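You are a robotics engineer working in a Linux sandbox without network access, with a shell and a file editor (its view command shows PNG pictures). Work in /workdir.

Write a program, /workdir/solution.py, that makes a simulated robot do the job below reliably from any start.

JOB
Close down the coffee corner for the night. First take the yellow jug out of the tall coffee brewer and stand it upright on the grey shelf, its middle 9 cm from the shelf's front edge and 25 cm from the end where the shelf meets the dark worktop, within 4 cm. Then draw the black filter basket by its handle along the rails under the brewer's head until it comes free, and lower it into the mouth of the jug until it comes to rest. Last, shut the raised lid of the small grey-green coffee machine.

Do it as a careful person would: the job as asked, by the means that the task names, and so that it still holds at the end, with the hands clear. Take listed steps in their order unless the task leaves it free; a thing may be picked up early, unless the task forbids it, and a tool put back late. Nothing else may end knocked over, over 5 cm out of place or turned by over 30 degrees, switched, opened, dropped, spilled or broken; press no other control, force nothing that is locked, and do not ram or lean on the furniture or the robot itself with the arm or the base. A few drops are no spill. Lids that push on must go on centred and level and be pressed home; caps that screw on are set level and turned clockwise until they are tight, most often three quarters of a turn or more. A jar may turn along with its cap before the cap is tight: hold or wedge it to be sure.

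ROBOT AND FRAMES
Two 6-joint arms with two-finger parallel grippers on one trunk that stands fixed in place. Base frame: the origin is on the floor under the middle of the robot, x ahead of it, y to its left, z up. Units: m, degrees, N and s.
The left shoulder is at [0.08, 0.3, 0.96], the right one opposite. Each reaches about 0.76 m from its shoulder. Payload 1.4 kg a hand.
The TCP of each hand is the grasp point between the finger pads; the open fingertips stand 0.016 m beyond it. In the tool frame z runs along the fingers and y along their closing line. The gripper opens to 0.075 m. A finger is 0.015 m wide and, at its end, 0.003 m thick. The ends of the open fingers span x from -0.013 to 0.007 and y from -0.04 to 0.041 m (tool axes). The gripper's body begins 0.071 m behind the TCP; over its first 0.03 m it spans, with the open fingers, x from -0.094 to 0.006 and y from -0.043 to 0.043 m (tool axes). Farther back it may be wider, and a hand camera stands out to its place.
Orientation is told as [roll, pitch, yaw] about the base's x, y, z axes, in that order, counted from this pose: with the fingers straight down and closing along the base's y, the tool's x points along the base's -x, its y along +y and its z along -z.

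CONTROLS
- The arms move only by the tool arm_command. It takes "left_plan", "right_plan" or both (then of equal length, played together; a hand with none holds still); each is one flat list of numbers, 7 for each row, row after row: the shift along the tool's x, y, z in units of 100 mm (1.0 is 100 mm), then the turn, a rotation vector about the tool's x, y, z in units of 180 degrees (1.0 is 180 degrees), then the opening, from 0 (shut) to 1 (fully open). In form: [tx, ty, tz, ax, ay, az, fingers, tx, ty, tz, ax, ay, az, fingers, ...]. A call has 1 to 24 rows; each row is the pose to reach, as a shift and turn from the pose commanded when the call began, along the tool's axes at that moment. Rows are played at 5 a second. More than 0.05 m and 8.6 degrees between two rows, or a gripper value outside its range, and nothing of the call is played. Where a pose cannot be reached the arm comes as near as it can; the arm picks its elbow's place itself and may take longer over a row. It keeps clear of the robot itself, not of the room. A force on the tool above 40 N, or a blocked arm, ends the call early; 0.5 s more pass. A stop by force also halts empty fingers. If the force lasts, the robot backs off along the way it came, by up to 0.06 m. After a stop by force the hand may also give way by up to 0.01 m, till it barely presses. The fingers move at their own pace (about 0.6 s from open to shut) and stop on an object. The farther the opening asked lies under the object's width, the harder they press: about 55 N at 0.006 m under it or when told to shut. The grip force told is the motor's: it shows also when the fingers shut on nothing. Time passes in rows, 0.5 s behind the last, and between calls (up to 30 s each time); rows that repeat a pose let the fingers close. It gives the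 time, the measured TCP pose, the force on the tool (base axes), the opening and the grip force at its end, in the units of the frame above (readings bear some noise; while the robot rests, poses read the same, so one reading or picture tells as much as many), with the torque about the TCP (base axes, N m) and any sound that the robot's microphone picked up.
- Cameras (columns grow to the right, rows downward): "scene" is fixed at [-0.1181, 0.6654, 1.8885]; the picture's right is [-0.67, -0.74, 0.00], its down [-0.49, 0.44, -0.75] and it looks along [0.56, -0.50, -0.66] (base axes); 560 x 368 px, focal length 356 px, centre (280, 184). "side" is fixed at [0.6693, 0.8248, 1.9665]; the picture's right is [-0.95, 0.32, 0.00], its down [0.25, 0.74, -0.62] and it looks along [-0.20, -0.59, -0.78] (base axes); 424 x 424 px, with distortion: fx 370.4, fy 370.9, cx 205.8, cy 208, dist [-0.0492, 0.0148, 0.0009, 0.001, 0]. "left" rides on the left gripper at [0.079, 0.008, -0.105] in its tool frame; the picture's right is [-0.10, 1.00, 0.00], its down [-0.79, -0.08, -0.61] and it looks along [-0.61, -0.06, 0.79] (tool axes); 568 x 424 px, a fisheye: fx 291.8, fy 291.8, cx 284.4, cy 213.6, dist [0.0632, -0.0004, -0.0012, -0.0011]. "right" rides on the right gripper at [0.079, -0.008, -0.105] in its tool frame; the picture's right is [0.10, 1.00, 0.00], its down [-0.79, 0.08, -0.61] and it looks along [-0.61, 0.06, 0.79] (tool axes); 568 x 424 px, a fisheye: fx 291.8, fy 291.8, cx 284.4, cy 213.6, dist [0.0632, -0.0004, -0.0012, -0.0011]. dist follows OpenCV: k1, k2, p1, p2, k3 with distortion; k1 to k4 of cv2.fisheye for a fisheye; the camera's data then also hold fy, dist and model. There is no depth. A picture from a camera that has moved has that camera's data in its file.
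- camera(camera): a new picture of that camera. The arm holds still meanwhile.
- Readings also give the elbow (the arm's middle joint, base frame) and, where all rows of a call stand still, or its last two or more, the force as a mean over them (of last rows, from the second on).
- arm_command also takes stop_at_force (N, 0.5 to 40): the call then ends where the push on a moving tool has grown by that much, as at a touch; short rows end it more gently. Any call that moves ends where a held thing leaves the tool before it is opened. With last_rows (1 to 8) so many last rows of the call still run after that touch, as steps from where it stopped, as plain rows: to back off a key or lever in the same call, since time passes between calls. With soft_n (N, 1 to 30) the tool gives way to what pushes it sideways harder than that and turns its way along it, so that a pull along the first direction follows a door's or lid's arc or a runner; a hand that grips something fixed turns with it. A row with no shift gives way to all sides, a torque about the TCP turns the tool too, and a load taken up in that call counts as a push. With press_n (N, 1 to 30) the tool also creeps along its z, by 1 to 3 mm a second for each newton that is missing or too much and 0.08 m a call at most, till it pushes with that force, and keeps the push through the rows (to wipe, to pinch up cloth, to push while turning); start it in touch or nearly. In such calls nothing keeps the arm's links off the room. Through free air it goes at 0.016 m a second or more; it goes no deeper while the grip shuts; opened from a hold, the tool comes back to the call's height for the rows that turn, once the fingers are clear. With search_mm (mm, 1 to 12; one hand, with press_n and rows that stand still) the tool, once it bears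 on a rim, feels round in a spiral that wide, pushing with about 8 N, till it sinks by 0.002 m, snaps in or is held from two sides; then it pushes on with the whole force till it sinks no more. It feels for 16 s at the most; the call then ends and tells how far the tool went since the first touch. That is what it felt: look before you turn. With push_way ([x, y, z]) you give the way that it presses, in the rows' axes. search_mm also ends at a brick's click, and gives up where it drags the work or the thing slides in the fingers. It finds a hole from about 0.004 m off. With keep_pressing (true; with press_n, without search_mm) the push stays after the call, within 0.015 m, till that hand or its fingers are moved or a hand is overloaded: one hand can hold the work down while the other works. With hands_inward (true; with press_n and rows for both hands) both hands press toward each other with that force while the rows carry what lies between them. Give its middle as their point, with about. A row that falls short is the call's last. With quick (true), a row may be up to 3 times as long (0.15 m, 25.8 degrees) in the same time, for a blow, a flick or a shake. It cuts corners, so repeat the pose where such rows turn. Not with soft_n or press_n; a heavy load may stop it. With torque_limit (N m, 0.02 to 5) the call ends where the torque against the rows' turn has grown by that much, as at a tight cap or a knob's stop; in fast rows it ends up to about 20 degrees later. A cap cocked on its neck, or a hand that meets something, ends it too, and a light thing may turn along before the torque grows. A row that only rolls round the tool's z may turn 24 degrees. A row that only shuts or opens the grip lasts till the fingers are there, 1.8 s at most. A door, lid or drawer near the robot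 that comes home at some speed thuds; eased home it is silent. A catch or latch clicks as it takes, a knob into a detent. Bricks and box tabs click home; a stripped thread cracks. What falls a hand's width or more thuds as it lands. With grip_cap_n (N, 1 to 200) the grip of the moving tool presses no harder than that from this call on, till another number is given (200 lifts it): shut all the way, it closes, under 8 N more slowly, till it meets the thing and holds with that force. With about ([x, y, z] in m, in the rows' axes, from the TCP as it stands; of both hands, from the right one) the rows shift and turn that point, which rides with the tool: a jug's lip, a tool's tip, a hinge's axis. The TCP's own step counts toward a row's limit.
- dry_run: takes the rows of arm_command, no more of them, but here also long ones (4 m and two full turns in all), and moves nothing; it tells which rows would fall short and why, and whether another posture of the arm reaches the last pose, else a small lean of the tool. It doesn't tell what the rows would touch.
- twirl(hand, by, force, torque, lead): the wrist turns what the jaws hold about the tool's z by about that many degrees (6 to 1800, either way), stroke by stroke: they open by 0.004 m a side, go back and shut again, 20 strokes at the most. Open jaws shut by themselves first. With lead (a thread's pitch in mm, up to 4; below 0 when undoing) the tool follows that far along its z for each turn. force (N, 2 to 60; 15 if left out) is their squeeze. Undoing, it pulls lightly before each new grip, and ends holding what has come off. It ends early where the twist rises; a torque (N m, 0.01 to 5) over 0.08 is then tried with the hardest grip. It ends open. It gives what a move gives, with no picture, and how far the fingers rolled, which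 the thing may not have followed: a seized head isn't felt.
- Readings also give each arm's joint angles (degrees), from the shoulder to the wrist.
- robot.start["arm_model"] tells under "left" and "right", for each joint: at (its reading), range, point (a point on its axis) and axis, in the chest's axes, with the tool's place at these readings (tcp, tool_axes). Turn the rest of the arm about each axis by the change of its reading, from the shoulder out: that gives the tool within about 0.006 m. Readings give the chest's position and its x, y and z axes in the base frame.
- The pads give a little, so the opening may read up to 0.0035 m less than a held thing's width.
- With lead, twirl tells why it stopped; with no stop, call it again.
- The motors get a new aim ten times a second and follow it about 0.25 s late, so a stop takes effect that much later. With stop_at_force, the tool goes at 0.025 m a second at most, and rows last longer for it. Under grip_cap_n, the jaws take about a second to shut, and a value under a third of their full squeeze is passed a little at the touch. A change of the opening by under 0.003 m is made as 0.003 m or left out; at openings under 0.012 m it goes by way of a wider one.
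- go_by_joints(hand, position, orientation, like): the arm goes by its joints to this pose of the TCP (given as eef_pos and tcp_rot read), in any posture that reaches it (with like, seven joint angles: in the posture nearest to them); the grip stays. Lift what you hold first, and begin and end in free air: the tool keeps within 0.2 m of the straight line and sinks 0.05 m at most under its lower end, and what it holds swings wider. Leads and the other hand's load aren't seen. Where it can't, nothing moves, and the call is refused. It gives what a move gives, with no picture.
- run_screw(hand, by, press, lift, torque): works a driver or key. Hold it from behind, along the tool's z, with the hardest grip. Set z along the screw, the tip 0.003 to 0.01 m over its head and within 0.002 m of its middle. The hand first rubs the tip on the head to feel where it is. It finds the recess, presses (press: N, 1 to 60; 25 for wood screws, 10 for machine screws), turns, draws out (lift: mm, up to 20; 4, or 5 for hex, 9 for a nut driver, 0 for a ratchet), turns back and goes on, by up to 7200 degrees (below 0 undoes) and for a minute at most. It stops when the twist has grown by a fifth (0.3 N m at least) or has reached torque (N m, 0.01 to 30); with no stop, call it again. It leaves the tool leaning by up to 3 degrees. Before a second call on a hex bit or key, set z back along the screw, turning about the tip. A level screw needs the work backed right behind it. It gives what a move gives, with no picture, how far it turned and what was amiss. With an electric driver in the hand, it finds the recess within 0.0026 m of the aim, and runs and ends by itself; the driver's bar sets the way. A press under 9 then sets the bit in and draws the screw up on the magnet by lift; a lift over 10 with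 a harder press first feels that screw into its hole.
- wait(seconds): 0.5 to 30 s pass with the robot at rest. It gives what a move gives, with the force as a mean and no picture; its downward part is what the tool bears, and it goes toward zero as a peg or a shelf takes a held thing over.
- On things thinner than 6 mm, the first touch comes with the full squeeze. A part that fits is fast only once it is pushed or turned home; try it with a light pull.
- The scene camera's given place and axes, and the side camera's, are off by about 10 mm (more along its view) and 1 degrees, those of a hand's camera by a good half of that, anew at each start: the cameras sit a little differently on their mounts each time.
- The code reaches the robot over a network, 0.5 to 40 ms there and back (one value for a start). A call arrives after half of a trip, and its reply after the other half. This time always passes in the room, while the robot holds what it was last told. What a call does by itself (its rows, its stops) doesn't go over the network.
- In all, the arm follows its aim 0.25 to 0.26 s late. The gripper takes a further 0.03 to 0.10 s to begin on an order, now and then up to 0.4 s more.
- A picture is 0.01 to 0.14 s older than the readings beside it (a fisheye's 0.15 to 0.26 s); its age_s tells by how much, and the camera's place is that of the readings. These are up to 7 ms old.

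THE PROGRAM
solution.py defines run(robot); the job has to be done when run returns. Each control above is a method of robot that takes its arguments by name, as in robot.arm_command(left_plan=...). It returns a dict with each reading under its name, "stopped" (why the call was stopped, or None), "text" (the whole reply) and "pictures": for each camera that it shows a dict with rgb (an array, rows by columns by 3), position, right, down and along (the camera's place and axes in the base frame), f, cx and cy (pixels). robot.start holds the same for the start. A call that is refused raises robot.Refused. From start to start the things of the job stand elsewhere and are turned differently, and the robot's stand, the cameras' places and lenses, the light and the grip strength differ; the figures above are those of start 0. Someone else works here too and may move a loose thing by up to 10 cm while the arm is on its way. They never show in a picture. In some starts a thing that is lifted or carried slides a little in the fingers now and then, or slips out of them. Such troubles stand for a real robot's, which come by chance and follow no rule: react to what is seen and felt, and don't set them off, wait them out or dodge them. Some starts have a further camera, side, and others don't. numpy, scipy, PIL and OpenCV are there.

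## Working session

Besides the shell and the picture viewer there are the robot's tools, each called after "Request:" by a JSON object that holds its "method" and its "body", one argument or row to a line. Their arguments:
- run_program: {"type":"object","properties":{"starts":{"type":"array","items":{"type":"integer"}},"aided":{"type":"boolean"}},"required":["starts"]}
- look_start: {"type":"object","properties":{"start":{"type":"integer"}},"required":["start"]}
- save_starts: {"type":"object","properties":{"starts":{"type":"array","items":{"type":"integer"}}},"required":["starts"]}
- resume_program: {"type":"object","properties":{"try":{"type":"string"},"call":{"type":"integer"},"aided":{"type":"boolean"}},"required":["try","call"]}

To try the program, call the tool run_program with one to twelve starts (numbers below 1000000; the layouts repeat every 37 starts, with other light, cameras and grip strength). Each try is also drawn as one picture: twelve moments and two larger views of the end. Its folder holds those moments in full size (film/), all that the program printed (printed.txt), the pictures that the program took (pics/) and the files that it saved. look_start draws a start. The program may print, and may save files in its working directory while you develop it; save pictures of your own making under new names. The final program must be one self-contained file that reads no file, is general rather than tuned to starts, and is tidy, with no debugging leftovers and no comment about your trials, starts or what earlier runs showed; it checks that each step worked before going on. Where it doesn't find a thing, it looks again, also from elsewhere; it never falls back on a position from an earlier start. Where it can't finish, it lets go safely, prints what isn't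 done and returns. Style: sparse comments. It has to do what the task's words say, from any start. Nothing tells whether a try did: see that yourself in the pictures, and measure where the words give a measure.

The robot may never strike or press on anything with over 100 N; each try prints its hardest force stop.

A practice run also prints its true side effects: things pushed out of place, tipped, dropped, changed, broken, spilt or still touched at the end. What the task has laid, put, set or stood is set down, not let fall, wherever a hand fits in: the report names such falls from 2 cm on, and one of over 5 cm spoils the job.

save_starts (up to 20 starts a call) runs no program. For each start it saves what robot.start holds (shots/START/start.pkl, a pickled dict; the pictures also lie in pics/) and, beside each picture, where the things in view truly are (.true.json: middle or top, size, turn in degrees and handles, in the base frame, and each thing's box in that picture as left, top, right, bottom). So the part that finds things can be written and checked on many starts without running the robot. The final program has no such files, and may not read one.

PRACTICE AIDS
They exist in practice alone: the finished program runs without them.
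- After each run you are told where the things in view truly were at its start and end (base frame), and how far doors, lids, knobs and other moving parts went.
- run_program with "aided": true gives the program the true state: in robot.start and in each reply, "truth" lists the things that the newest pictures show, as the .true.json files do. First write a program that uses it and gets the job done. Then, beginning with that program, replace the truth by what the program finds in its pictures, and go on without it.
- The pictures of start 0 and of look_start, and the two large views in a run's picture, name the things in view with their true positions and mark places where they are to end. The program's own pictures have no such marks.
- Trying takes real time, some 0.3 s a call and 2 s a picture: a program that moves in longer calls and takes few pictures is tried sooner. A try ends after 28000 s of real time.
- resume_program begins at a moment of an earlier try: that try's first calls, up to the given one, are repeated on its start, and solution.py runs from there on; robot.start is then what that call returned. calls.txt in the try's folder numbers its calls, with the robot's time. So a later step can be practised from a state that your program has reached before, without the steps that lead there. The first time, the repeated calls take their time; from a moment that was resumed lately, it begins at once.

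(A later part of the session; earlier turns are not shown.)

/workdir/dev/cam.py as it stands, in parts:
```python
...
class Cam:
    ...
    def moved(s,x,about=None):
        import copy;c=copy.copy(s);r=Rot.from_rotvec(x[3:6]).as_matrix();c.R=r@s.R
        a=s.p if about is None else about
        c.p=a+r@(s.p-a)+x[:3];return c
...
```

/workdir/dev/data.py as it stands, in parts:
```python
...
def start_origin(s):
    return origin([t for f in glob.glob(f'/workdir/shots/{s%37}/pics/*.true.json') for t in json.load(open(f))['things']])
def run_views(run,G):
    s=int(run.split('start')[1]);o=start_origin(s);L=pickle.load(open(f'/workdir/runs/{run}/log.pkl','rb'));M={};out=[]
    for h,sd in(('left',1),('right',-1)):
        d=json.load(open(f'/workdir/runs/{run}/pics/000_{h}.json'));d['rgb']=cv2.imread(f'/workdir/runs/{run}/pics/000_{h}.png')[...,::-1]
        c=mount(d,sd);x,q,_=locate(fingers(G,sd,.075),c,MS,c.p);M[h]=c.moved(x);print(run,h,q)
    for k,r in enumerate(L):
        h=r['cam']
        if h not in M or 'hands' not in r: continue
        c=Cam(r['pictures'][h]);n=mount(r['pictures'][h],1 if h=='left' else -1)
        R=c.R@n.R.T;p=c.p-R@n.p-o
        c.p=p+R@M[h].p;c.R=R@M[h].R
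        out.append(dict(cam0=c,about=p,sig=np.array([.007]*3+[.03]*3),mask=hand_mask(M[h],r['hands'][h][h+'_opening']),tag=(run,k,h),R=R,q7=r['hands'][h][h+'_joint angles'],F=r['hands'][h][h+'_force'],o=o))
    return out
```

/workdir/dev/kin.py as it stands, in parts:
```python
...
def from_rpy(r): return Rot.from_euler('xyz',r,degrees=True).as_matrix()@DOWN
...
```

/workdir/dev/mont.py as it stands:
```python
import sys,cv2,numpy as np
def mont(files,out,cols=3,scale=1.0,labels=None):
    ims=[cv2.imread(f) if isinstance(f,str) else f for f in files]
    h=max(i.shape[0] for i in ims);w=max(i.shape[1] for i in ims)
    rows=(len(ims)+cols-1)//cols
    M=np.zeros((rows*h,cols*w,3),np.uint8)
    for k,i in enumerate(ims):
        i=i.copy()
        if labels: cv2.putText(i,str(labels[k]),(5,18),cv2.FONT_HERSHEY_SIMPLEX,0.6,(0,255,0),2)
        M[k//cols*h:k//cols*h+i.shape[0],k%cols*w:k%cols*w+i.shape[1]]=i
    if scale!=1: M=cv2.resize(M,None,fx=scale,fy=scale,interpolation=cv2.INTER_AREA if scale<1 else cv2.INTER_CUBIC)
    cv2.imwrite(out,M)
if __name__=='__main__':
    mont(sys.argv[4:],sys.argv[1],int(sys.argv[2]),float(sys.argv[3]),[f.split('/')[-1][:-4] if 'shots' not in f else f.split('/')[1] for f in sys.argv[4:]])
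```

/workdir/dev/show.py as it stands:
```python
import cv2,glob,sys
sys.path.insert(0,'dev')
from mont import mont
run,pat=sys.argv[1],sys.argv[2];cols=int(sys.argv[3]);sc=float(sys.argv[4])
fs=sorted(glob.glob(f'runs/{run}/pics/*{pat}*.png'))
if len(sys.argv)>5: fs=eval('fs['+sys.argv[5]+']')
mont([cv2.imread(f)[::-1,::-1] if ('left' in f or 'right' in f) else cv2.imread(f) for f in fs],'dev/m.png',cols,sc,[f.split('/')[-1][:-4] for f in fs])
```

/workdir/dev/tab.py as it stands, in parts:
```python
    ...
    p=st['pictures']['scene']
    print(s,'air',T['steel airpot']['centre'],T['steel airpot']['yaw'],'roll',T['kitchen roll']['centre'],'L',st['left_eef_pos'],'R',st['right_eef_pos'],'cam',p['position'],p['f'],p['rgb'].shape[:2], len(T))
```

Request:
{"method": "run_program", "body": {
  "starts": [9],
  "aided": true
}}

```text
start 9: the program ran to its end; ended at 43 s after 34 calls; force stops 0; side effects: none; picture: runs/006_start9/film.png
truly, at the start (base frame, m): yellow coffee jug middle [0.562, -0.248, 1.023], turned 91.0 degrees; coffee shelf top [0.55, 0.2, 0.9], turned -90.0 degrees; mesh filter basket middle [0.524, -0.235, 1.273], turned -90.0 degrees; coffee pad machine lid middle [0.637, -0.018, 1.251], turned to 60.0 degrees (shut 0.0, open 95.0); filter coffee brewer cord middle [0.525, -0.353, 0.922]; filter coffee brewer plug middle [0.51, -0.375, 1.0], turned -180.0 degrees; steel airpot middle [0.684, 0.166, 1.052], turned -152.0 degrees; kitchen roll middle [0.765, 0.3, 1.027], turned -90.0 degrees; coffee pad machine brew button middle [0.516, -0.018, 1.1], slid to -0.0 (shut 0.0, open 0.004); coffee pad machine middle [0.647, -0.018, 1.035], turned -90.0 degrees
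truly, at the end (base frame, m): yellow coffee jug middle [0.562, -0.248, 1.023], turned 91.0 degrees; coffee shelf top [0.55, 0.2, 0.9], turned -90.0 degrees; mesh filter basket middle [0.524, -0.235, 1.273], turned -90.0 degrees; coffee pad machine lid middle [0.637, -0.018, 1.251], turned to 60.0 degrees (shut 0.0, open 95.0); coffee pad machine brew button middle [0.516, -0.018, 1.1], slid to -0.0 (shut 0.0, open 0.004); coffee pad machine middle [0.647, -0.018, 1.035], turned -90.0 degrees; filter coffee brewer plug middle [0.51, -0.375, 1.0], turned -180.0 degrees; filter coffee brewer cord middle [0.525, -0.353, 0.922]; pad machine water tank middle [0.742, -0.018, 1.038], turned -90.0 degrees; steel airpot lid middle [0.715, 0.163, 1.23], turned to -0.0 degrees (shut 0.0, open 105.0); steel airpot middle [0.684, 0.166, 1.052], turned -152.0 degrees; steel airpot pump button middle [0.715, 0.163, 1.288], slid to -0.0 (shut 0.0, open 0.032)
truly, parts that move: coffee pad machine lid turns from 0 (shut) to 95 (open) degrees: 60 at the start, 60 to 60 on the way, 60 at the end; coffee pad machine brew button slides from 0 (shut) to 4 (open) mm: -0 at the start, -0 to -0 on the way, -0 at the end; steel airpot lid turns from 0 (shut) to 105 (open) degrees: -0 at the start, -0 to -0 on the way, -0 at the end; steel airpot pump button slides from 0 (shut) to 32 (open) mm: -0 at the start, -0 to -0 on the way, -0 at the end; filter coffee brewer brew button slides from 0 (shut) to 4 (open) mm: -0 at the start, -0 to -0 on the way, -0 at the end; filter coffee brewer tank lid turns from 0 (shut) to 100 (open) degrees: -0 at the start, -0 to -0 on the way, -0 at the end
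 cmd [ 0.32 -0.25  1.12] err mm [-1.9 -0.9 -4.3] rot [-0.2  1.1  0.1] F [ 1.8 -2.8 -0.6] open 0.075 marg 21
right t 10.0 cmd [ 0.42 -0.1   1.08] err mm [ 0.1 -1.8  4.3] rot [ 0.7  0.  -0.2] F [ 0.4 -0.3  3. ] open 0.075 marg 56
right t 11.1 cmd [ 0.42 -0.1   1.08] err mm [ 0.1 -1.7  4.1] rot [ 0.6  0.1 -0.2] F [0.7 0.8 2.2] open 0.075 marg 56
right t 14.8 cmd [ 0.42 -0.1   1.12] err mm [ 0.2  1.9 -0.6] rot [-0.2  0.3  0.3] F [ 0.1 -0.3 -1.9] open 0.075 marg 20
right t 15.9 cmd [ 0.42 -0.1   1.12] err mm [ 0.7  1.3 -0.7] rot [-0.3  0.1  0.1] F [ 1.4 -0.1  1.1] open 0.075 marg 20
right t 17.1 cmd [ 0.42 -0.1   1.12] err mm [ 0.5  0.6 -0.5] rot [-0.2  0.1 -0.1] F [1.5 0.8 2. ] open 0.0082 marg 20
right t 18.3 cmd [ 0.42 -0.1   1.12] err mm [ 0.5  0.6 -0.5] rot [-0.2  0.1 -0.1] F [1.8 2.1 1.4] open 0.0082 marg 20
right t 21.9 cmd [ 0.42 -0.1   1.08] err mm [-1.  -1.7 -0.7] rot [ 0.2  0.2 -0.1] F [-3.5 -3.7 -3. ] open 0.0082 marg 56
right t 23.0 cmd [ 0.42 -0.1   1.08] err mm [-1.  -1.7 -0.7] rot [ 0.2  0.2 -0.1] F [-1.1 -1.6 -0.6] open 0.0082 marg 56
right t 26.6 cmd [ 0.42 -0.1   1.12] err mm [ 1.3 -0.5  0.3] rot [ 0.1  0.2 -0.1] F [1.7 0.8 2.4] open 0.0082 marg 43
right t 27.8 cmd [ 0.42 -0.1   1.12] err mm [ 1.3 -0.5  0.2] rot [ 0.1  0.2 -0.1] F [1.2 0.2 0.7] open 0.0082 marg 43
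right t 29.0 cmd [ 0.42 -0.1   1.12] err mm [ 1.4 -0.7  0.5] rot [-0.1  0.2 -0.2] F [ 0.8 -0.2  1.1] open 0.0748 marg 43
right t 30.1 cmd [ 0.42 -0.1   1.12] err mm [ 1.4 -0.7  0.5] rot [-0.1  0.2 -0.2] F [1.  0.6 1.2] open 0.0748 marg 43
right t 32.3 cmd [ 0.42 -0.1   1.12] err mm [-0.2  0.7 -4.4] rot [-0.7 -0.2  0.2] F [-1.4 -0.2 -2.8] open 0.0748 marg 56
right t 33.5 cmd [ 0.42 -0.1   1.12] err mm [-0.2  0.7 -4.3] rot [-0.7 -0.2  0.2] F [-0.7  0.6 -2.5] open 0.0748 marg 56
right t 35.7 cmd [ 0.42 -0.1   1.08] err mm [ 0.   1.5 -1.6] rot [-0.6  0.5 -0. ] F [2.1 2.8 3.1] open 0.0748 marg 56
right t 36.8 cmd [ 0.42 -0.1   1.08] err mm [ 0.1  1.2 -1.6] rot [-0.6  0.5  0.1] F [1.7 2.8 1.4] open 0.0748 marg 56
right t 39.7 cmd [ 0.33 -0.03  1.05] err mm [-0.8  0.4 -0.1] rot [ 0.3 -0.1 -0.4] F [-5.8 -0.7 -3.3] open 0.0748 marg 47
right t 40.9 cmd [ 0.33 -0.03  1.05] err mm [-1.   0.1 -0.4] rot [ 0.2 -0.  -0.3] F [-3.4 -0.5 -1.8] open 0.0748 marg 47
right t 42.1 cmd [ 0.33 -0.03  1.05] err mm [-1.3  0.4 -0.5] rot [ 0.2  0.1 -0. ] F [-3.5  0.5 -1.6] open 0.0068 marg 47
right t 43.2 cmd [ 0.33 -0.03  1.05] err mm [-1.3  0.4 -0.5] rot [ 0.2  0.1 -0. ] F [-1.9  0.1 -0.3] open 0.0068 marg 47
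```

```bash
cd /workdir; python3 dev/show.py 006_start9 left 3 1.0 1:11; cat runs/006_start9/printed.txt | head -5
```

```text
left t 5.4 cmd [0.3  0.12 1.2 ] err mm [ 0.6  1.9 -1.6] rot [ 0.  -0.1  0.7] F [-1.7 -1.8 -3.1] open 0.075 marg 16
right t 8.0 cmd [ 0.32 -0.25  1.12] err mm [-1.9 -0.9 -4.3] rot [-0.2  1.1  0.1] F [ 1.8 -2.8 -0.6] open 0.075 marg 21
right t 10.0 cmd [ 0.42 -0.1   1.08] err mm [ 0.1 -1.8  4.3] rot [ 0.7  0.  -0.2] F [ 0.4 -0.3  3. ] open 0.075 marg 56
right t 11.1 cmd [ 0.42 -0.1   1.08] err mm [ 0.1 -1.7  4.1] rot [ 0.6  0.1 -0.2] F [0.7 0.8 2.2] open 0.075 marg 56
right t 14.8 cmd [ 0.42 -0.1   1.12] err mm [ 0.2  1.9 -0.6] rot [-0.2  0.3  0.3] F [ 0.1 -0.3 -1.9] open 0.075 marg 20
```

View /workdir/dev/m.png

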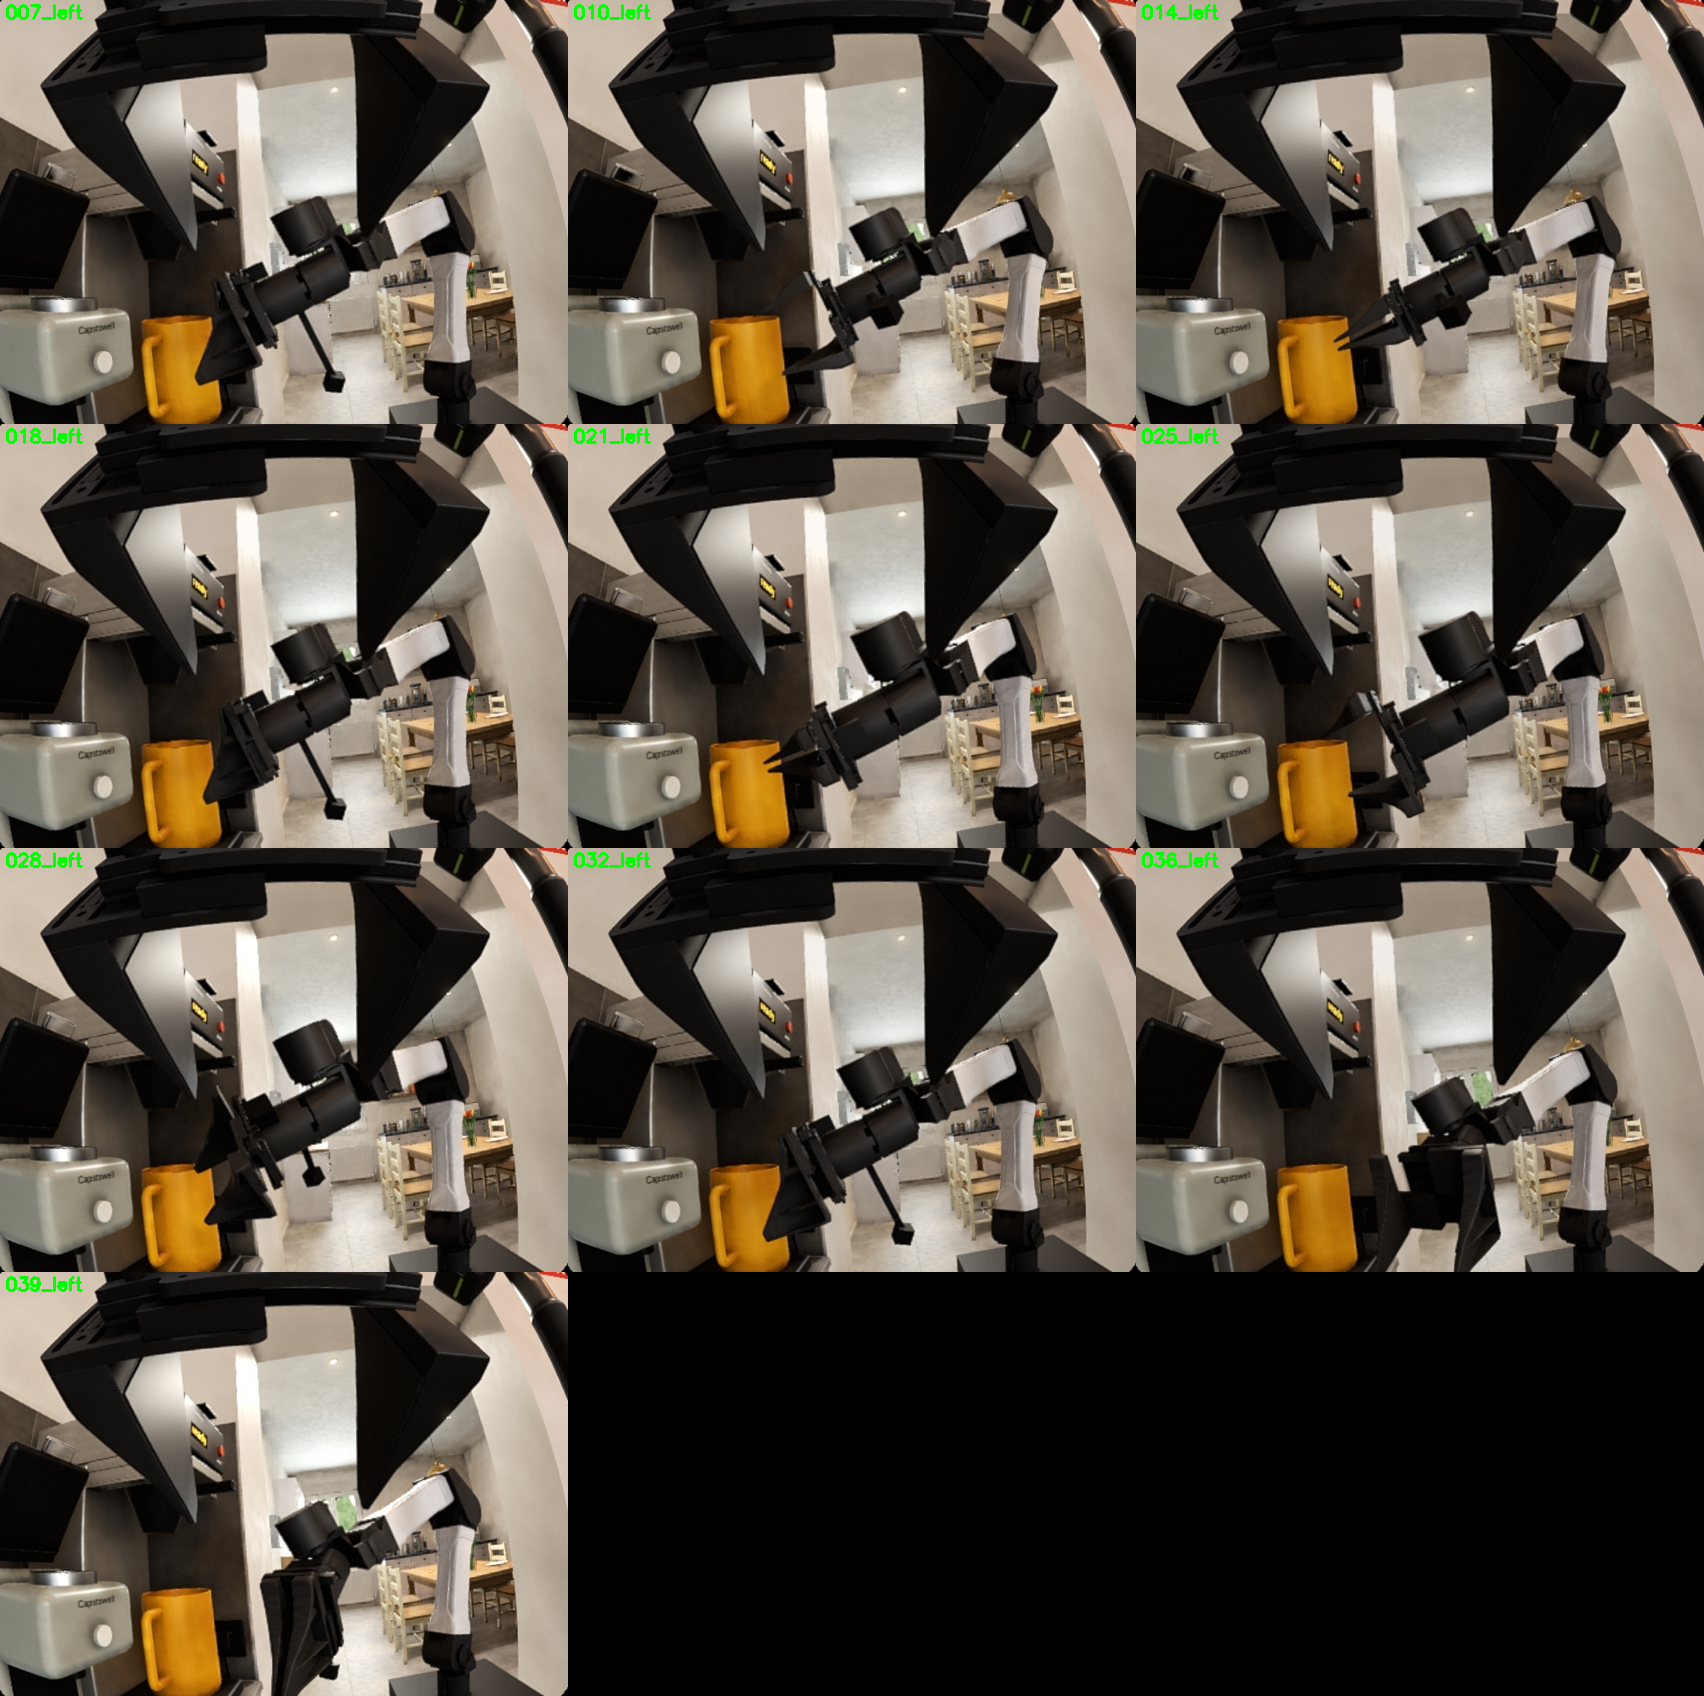

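```bash
cd /workdir/dev; cat > hs.py <<'E'
from data import *
from mont import mont
L=pickle.load(open('../runs/006_start9/log.pkl','rb'))
out=[]
for k,plane in((3,'xz'),(4,'yz'),(5,'yz'),(1,'yz')):
    r=L[k];c=Cam(r['pictures']['left']);h=r['hands']['right'];p=np.array(h['right_eef_pos']);R=from_rpy(h['right_tcp_rot'])
    a,b=np.meshgrid(np.arange(0.04,-0.30,-0.0004),np.arange(-0.16,0.12,0.0004))
    if plane=='xz': Q=np.stack([b,0*a,a],-1)
    else: Q=np.stack([0*a-.0438,b,a],-1)
    uv=c.px(p+Q@R.T).astype(np.float32)-.5
    im=cv2.remap((255*(c.rgb[...,::-1]/255.)**.5).astype(np.uint8),uv[...,0],uv[...,1],cv2.INTER_CUBIC)
    for i,v in enumerate(a[0]):
        if i%50==0: im[:,i]=im[:,i]*.5+(0,120,0);cv2.putText(im,'%d'%round(v*1000),(i+2,12),0,.4,(0,0,255),1)
    for i,v in enumerate(b[:,0]):
        if i%50==0: im[i]=im[i]*.5+(0,120,0);cv2.putText(im,'%d'%round(v*1000),(2,i-2),0,.4,(0,0,255),1)
    out.append(im)
mont(out,'m.png',2,1)
E
python3 hs.py
```

```text
(no output)
```

View /workdir/dev/m.png

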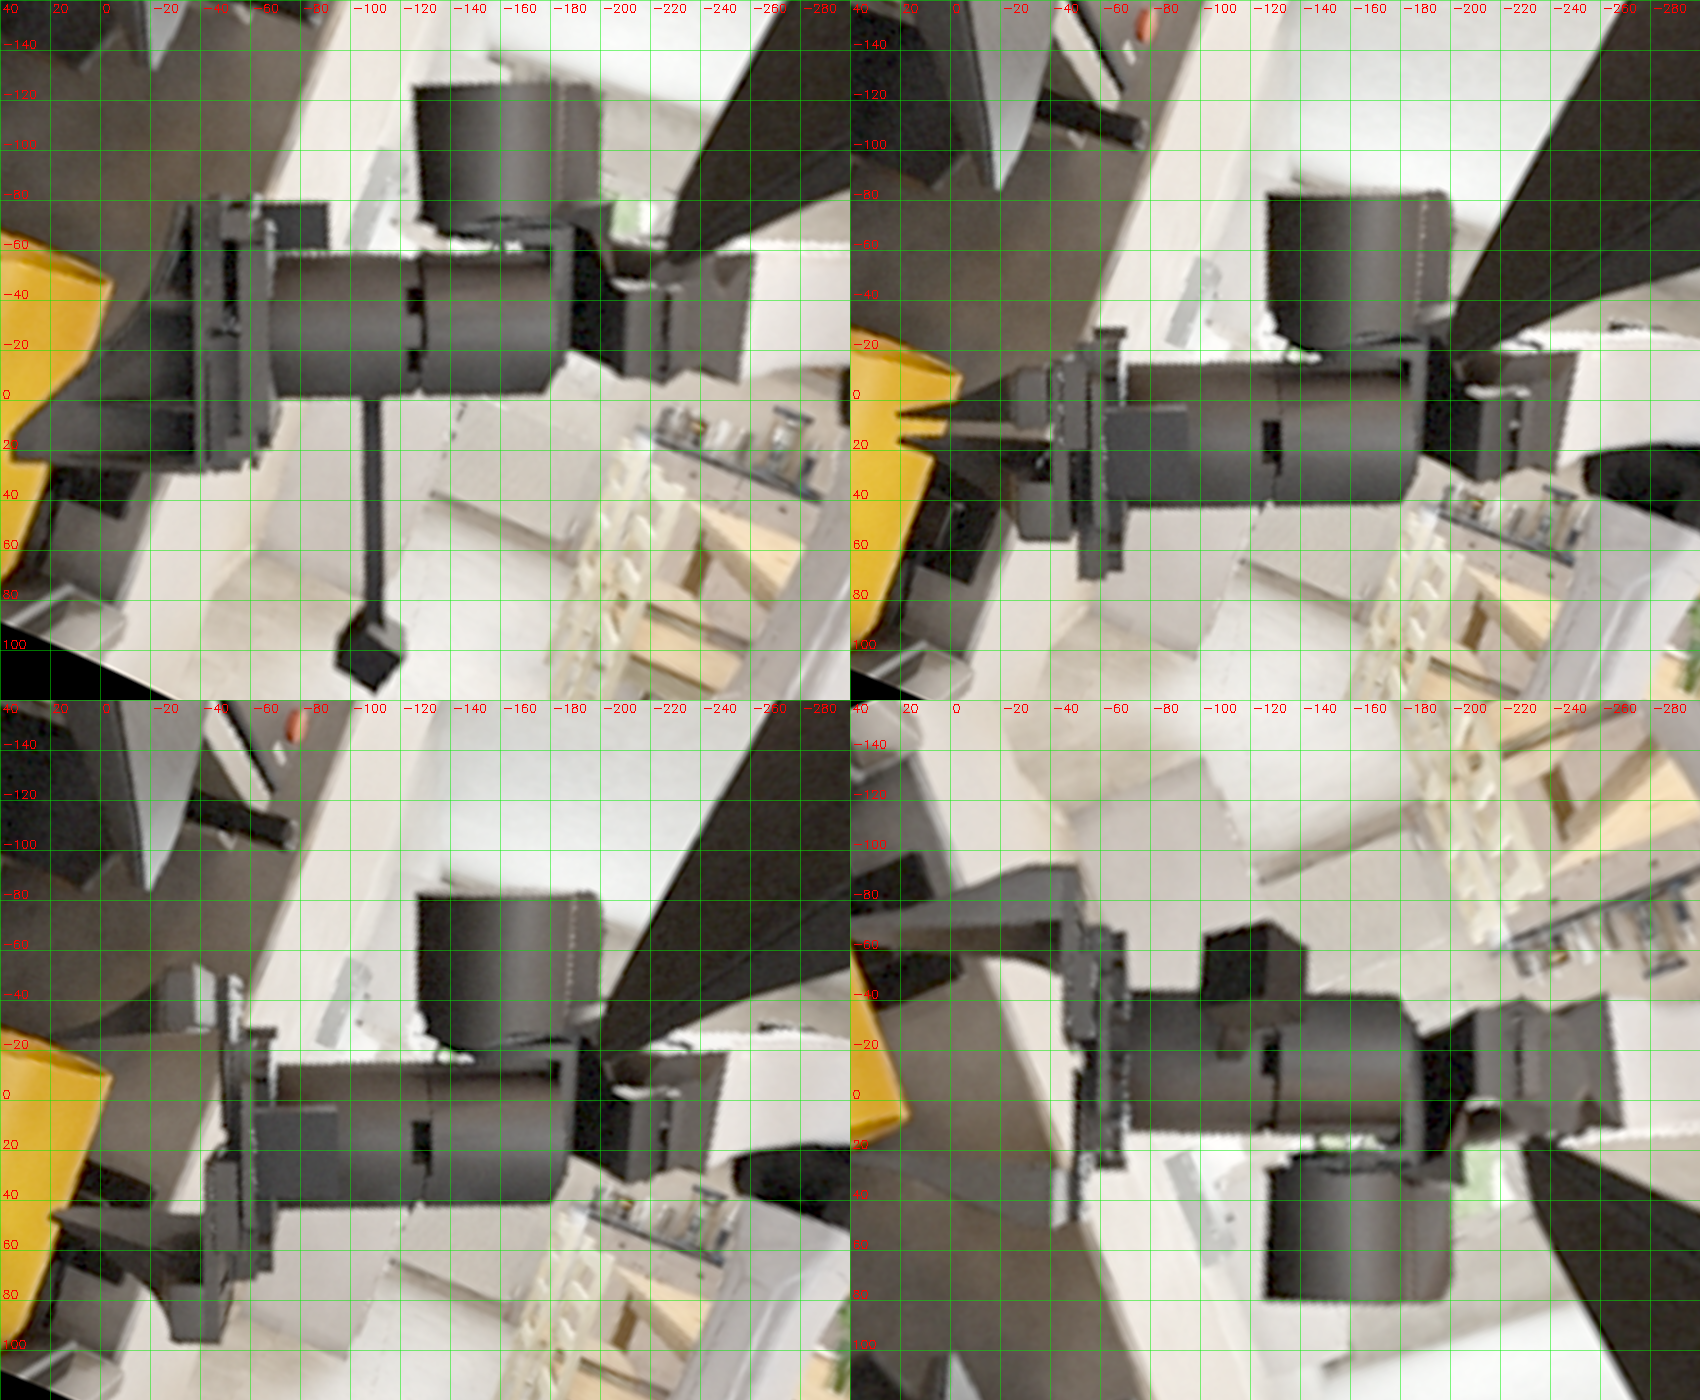

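```bash
cd /workdir/dev; cat fit2.py | head -40; cat ba.py; python3 - <<'E'
import pickle,numpy as np
S,views=pickle.load(open('v2.pkl','rb'))
print({k:round(float(v),4) for k,v in S.items()})
for i,v in enumerate(views): print(i,v.get('tag'),np.round(v['cam0'].p,2),round(v['q'],2),end=' | ')
E
```

```text
from data import *
from mont import mont
from ba import bundle
np.set_printoptions(precision=1,suppress=True,linewidth=200)
views=run_views('005_start9',G0)+run_views('005_start12',G0)
m=corner(S0)
for s in range(0,37,2):
    st=pickle.load(open(f'/workdir/shots/{s}/start.pkl','rb'))
    for n in('scene','side'):
        c=Cam(st['pictures'][n]);c.p=c.p-start_origin(s)
        views.append(dict(cam0=c,about=c.p,sig=np.array([.01]*3+[.015]*3),mask=None,tag=(s,n)))
for v in views: v['x'],v['q'],_=locate(m,v['cam0'],v['sig'],v['about'],v['mask'],tries=3)
S=bundle(corner,S0,views,prior=.006,iters=(8,6,5,4,3,3,2,2,2),fixed=('rollx','rolly','wtx'))
print(S)
pickle.dump((S,views),open('v2.pkl','wb'))
print(np.array([v['q']*10 for v in views]))
N,O,W=[np.concatenate([v['res'][k] for v in views[:49]]) for k in range(3)]
for n in dict.fromkeys(m.names): k=N==n;print(n,k.sum(),round(np.mean(W[k]*np.exp(-.5*(O[k]/.8)**2)),2),end=' | ')
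m=corner(S)
mont([draw(m,v['cam0'].moved(v['x'],v['about']),v['mask'],k=2) for v in [views[i] for i in(4,8,13,20)]],'m.png',2,.85)
from trk import *
def bundle(build,P0,views,prior=0.004,iters=(4,3,3,2,2,2),fixed=(),verbose=True):
    """views: dict(cam0,x,sig,about,mask,args)"""
    keys=[k for k in P0 if k not in fixed];th=dict(P0);K=len(keys)
    for reach in iters:
        cache={};H=np.eye(K)/prior**2;g=np.array([(P0[k]-th[k])/prior**2 for k in keys]);back=[];tot=[]
        for v in views:
            a=v.get('args',())
            if a not in cache:
                m=build(th,*a);cache[a]=(m,[build({**th,k:th[k]+1e-4},*a,counts=m.ns) for k in keys])
            m,dm=cache[a];cam=v['cam0'].moved(v['x'],v['about']);i,P,uv,nn=m.seen(cam,v['mask'])
            img=v.setdefault('img',grey(cam.rgb));off,w=edges(img,uv,nn,m.A[i,13],reach)
            Jc=np.einsum('ni,nij->nj',nn,jac(cam,P,v['about']+v['x'][:3]));Jt=np.zeros((len(i),K))
            for j,d in enumerate(dm):
                ch=np.any(d.A[i]!=m.A[i],1)
                if ch.any():
                    full=d.A;d.A=full[i[ch]];Q=d.outline(cam.p)[0];d.A=full
                    Jt[ch,j]=np.sum(nn[ch]*(cam.px(Q)-uv[ch]),1)/1e-4
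            ww=w/(1+(off/(0.3*reach))**2);tot.append(np.mean(w*np.exp(-.5*(off/.8)**2)));v['q']=tot[-1];v['res']=(m.names[i],off,w)
            A=Jc.T@(Jc*ww[:,None])+np.diag(v['sig']**-2.);B=Jc.T@(Jt*ww[:,None]);b=Jc.T@(ww*off)-v['x']/v['sig']**2
            Ai=np.linalg.inv(A);H+=Jt.T@(Jt*ww[:,None])-B.T@Ai@B;g+=Jt.T@(ww*off)-B.T@Ai@b;back.append((Ai,B,b))
        d=np.linalg.solve(H,g)
        for k,e in zip(keys,d): th[k]+=e
        for v,(Ai,B,b) in zip(views,back): v['x']=v['x']+Ai@(b-B@d)
        if verbose: print(reach,'q',np.round(np.mean(tot),3),'step mm',np.abs(d).max()*1000)
    return {k:round(float(v),4) for k,v in th.items()}
{'wall': 0.4088, 'side': -0.9614, 'tile': 0.5989, 'tilex': 0.015, 'thick': 0.0172, 'wtx': -0.2, 'wtz': -0.0008, 'px': 0.0276, 'pw': 0.0978, 'pz': 0.0292, 'back': 0.3795, 'colx': 0.2209, 'colw': 0.0984, 'sx': 0.0357, 'sw': 0.0988, 'sz0': 0.4299, 'sz1': 0.4483, 'hx': 0.0491, 'hw': 0.1009, 'hz': 0.5447, 'fx': 0.0297, 'fw': 0.0999, 'fz0': 0.453, 'fz1': 0.5437, 'rx': 0.0502, 'rw': 0.0994, 'ri': 0.0699, 'rz': 0.4033, 'rt': 0.0002, 'bx': 0.129, 'br0': 0.0297, 'br1': 0.0588, 'bz1': 0.3999, 'rbr': 0.011, 'pbr': 0.0116, 'mx0': 0.0816, 'mx1': 0.2118, 'mw': 0.0689, 'mz0': 0.1653, 'mz1': 0.2537, 'cx0': 0.1901, 'cx1': 0.2605, 'cw': 0.0681, 'cz1': 0.2684, 'tx0': 0.0692, 'tw': 0.0744, 'tz': 0.0196, 'gx0': 0.0746, 'gx1': 0.1859, 'gw': 0.0579, 'gz': 0.0213, 'kx': 0.1899, 'kw': 0.0519, 'kz': 0.0297, 'ax': 0.2749, 'ay': -0.4074, 'ar': 0.0749, 'ar0': 0.0753, 'az0': 0.0237, 'az1': 0.2644, 'az2': 0.3379, 'az3': 0.3677, 'ar3': 0.0459, 'akr': 0.0346, 'akz': 0.4057, 'rr': 0.0514, 'rollx': 0.325, 'rolly': -0.27, 'rollz': 0.2537, 'l0': -0.0163, 'l1': 0.1417, 'lw': 0.0671, 'lt0': -0.0001, 'lt1': 0.0181, 'tlx': 0.0319, 'tlz': 0.5553, 'tlx1': 0.2766, 'tlw': 0.0987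, 'so0': 0.0136, 'so1': 0.1194, 'soz0': 0.0548, 'soz1': 0.138, 'ringx': 0.135, 'ringr': 0.036, 'ringz': 0.265}
0 ('005_start9', 0, 'left') [-0.19 -0.26  0.28] 0.71 | 1 ('005_start9', 1, 'left') [-0.13 -0.22  0.28] 0.83 | 2 ('005_start9', 2, 'left') [-0.13 -0.18  0.24] 0.82 | 3 ('005_start9', 3, 'left') [-0.16 -0.24  0.16] 0.66 | 4 ('005_start9', 4, 'left') [-0.15 -0.32  0.32] 0.66 | 5 ('005_start9', 5, 'left') [-0.14 -0.43  0.34] 0.66 | 6 ('005_start9', 6, 'left') [-0.11 -0.49  0.37] 0.62 | 7 ('005_start9', 7, 'left') [-0.06 -0.42  0.42] 0.58 | 8 ('005_start9', 8, 'left') [-0.09 -0.48  0.35] 0.6 | 9 ('005_start9', 9, 'left') [-0.1  -0.6   0.31] 0.5 | 10 ('005_start9', 10, 'left') [-0.12 -0.59  0.23] 0.58 | 11 ('005_start9', 11, 'left') [-0.13 -0.49  0.19] 0.68 | 12 ('005_start9', 12, 'left') [-0.13 -0.43  0.18] 0.7 | 13 ('005_start9', 13, 'right') [-0.25 -0.82  0.24] 0.75 | 14 ('005_start9', 14, 'right') [-0.21 -0.82  0.32] 0.76 | 15 ('005_start9', 15, 'right') [-0.15 -0.8   0.25] 0.78 | 16 ('005_start9', 16, 'right') [-0.18 -0.81  0.36] 0.71 | 17 ('005_start9', 17, 'right') [-0.15 -0.81  0.32] 0.67 | 18 ('005_start9', 18, 'right') [-0.15 -0.84  0.32] 0.7 | 19 ('005_start9', 19, 'right') [-0.17 -0.76  0.4 ] 0.57 | 20 ('005_start9', 20, 'right') [-0.15 -0.85  0.33] 0.69 | 21 ('005_start9', 21, 'right') [-0.12 -0.92  0.41] 0.52 | 22 ('005_start9', 22, 'right') [-0.12 -0.73  0.36] 0.68 | 23 ('005_start9', 23, 'right') [-0.12 -0.7   0.28] 0.74 | 24 ('005_start9', 24, 'right') [-0.16 -0.78  0.16] 0.67 | 25 ('005_start9', 25, 'right') [-0.24 -0.8   0.25] 0.77 | 26 ('005_start9', 26, 'right') [-0.24 -0.8   0.25] 0.75 | 27 ('005_start12', 0, 'left') [-0.2  -0.16  0.28] 0.73 | 28 ('005_start12', 1, 'left') [-0.14 -0.22  0.28] 0.79 | 29 ('005_start12', 2, 'left') [-0.15 -0.18  0.24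] 0.79 | 30 ('005_start12', 3, 'left') [-0.17 -0.24  0.16] 0.67 | 31 ('005_start12', 4, 'left') [-0.16 -0.32  0.32] 0.64 | 32 ('005_start12', 5, 'left') [-0.06 -0.41  0.43] 0.58 | 33 ('005_start12', 6, 'left') [-0.14 -0.48  0.18] 0.68 | 34 ('005_start12', 7, 'left') [-0.14 -0.43  0.18] 0.7 | 35 ('005_start12', 8, 'right') [-0.24 -0.73  0.25] 0.74 | 36 ('005_start12', 9, 'right') [-0.21 -0.82  0.33] 0.75 | 37 ('005_start12', 10, 'right') [-0.14 -0.8   0.26] 0.75 | 38 ('005_start12', 11, 'right') [-0.17 -0.81  0.36] 0.7 | 39 ('005_start12', 12, 'right') [-0.15 -0.81  0.33] 0.68 | 40 ('005_start12', 13, 'right') [-0.15 -0.85  0.32] 0.71 | 41 ('005_start12', 14, 'right') [-0.17 -0.77  0.4 ] 0.56 | 42 ('005_start12', 15, 'right') [-0.15 -0.85  0.33] 0.71 | 43 ('005_start12', 16, 'right') [-0.12 -0.91  0.42] 0.54 | 44 ('005_start12', 17, 'right') [-0.11 -0.73  0.36] 0.69 | 45 ('005_start12', 18, 'right') [-0.12 -0.7   0.29] 0.73 | 46 ('005_start12', 19, 'right') [-0.15 -0.78  0.17] 0.65 | 47 ('005_start12', 20, 'right') [-0.23 -0.7   0.26] 0.75 | 48 ('005_start12', 21, 'right') [-0.23 -0.7   0.26] 0.74 | 49 (0, 'scene') [-0.56 -0.    0.99] 0.66 | 50 (0, 'side') [0.23 0.15 1.07] 0.58 | 51 (2, 'scene') [-0.49  0.05  0.95] 0.65 | 52 (2, 'side') [-0.89  0.47  1.43] 0.63 | 53 (4, 'scene') [-0.68  0.41  1.01] 0.59 | 54 (4, 'side') [0.12 0.34 0.83] 0.52 | 55 (6, 'scene') [0.12 0.36 1.35] 0.62 | 56 (6, 'side') [-0.64  0.36  1.11] 0.63 | 57 (8, 'scene') [-0.72  0.4   0.97] 0.56 | 58 (8, 'side') [ 0.07 -0.13  1.23] 0.56 | 59 (10, 'scene') [-0.48  0.33  1.25] 0.67 | 60 (10, 'side') [-0.65 -1.17  0.51] 0.47 | 61 (12, 'scene') [0.22 0.42 1.26] 0.6 | 62 (12, 'side') [-0.57  0.43  1.07] 0.62 | 63 (14, 'scene') [-0.57 -1.08  0.84] 0.6 | 64 (14, 'side') [0.01 0.11 1.09] 0.56 | 65 (16, 'scene')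 [ 0.03 -0.4   1.29] 0.58 | 66 (16, 'side') [-1.28  1.24  0.81] 0.59 | 67 (18, 'scene') [-0.5   0.21  0.82] 0.59 | 68 (18, 'side') [ 0.02 -0.22  1.3 ] 0.57 | 69 (20, 'scene') [-0.63  0.07  0.8 ] 0.58 | 70 (20, 'side') [-0.12 -0.12  1.22] 0.56 | 71 (22, 'scene') [-0.48  0.08  0.95] 0.66 | 72 (22, 'side') [ 0.05 -0.19  1.26] 0.56 | 73 (24, 'scene') [0.12 0.36 1.35] 0.61 | 74 (24, 'side') [-0.48  0.28  0.67] 0.54 | 75 (26, 'scene') [-0.51  0.2   0.82] 0.56 | 76 (26, 'side') [-0.33 -0.4   1.27] 0.58 | 77 (28, 'scene') [-0.46  0.07  0.98] 0.67 | 78 (28, 'side') [0.08 0.43 1.29] 0.57 | 79 (30, 'scene') [-0.6  -1.06  0.8 ] 0.57 | 80 (30, 'side') [-0.12 -0.15  1.22] 0.54 | 81 (32, 'scene') [ 0.02 -0.27  1.27] 0.54 | 82 (32, 'side') [-0.65 -1.09  0.67] 0.5 | 83 (34, 'scene') [-0.42  0.03  1.03] 0.63 | 84 (34, 'side') [ 0.03 -0.33  1.3 ] 0.5 | 85 (36, 'scene') [-0.8   0.76  1.19] 0.6 | 86 (36, 'side') [-0.44  0.22  0.82] 0.61 | 
```

```bash
cd /workdir/dev; cat > js.py <<'E'
from data import *
from mont import mont
S,views=pickle.load(open('v2.pkl','rb'))
out=[]
for k in (24,13,15,23):
    v=views[k];c=v['cam0'].moved(v['x'],v['about']);o=start_origin(9)
    ax=np.array([.562,-.248-.026,.928])-o
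    a,b=np.meshgrid(np.arange(0.14,-0.1,-0.0003),np.arange(0.22,-0.02,-0.0003))
    Q=ax+np.stack([0*a,a,b],-1)
    uv=c.px(Q).astype(np.float32)-.5
    im=cv2.remap((255*(c.rgb[...,::-1]/255.)**.8).astype(np.uint8),uv[...,0],uv[...,1],cv2.INTER_CUBIC)
    for v in range(-100,141,20):
        i=int((140-v)/.3);i=min(i,im.shape[1]-1);im[:,i]=im[:,i]*.5+(0,120,0);cv2.putText(im,'%d'%v,(i+2,12),0,.4,(0,0,255),1)
    for v in range(0,221,20):
        i=int((220-v)/.3);im[i]=im[i]*.5+(0,120,0);cv2.putText(im,'%d'%v,(2,i-2),0,.4,(0,0,255),1)
    out.append(im)
mont(out,'m.png',2,1)
E
python3 js.py
```

```text
(no output)
```

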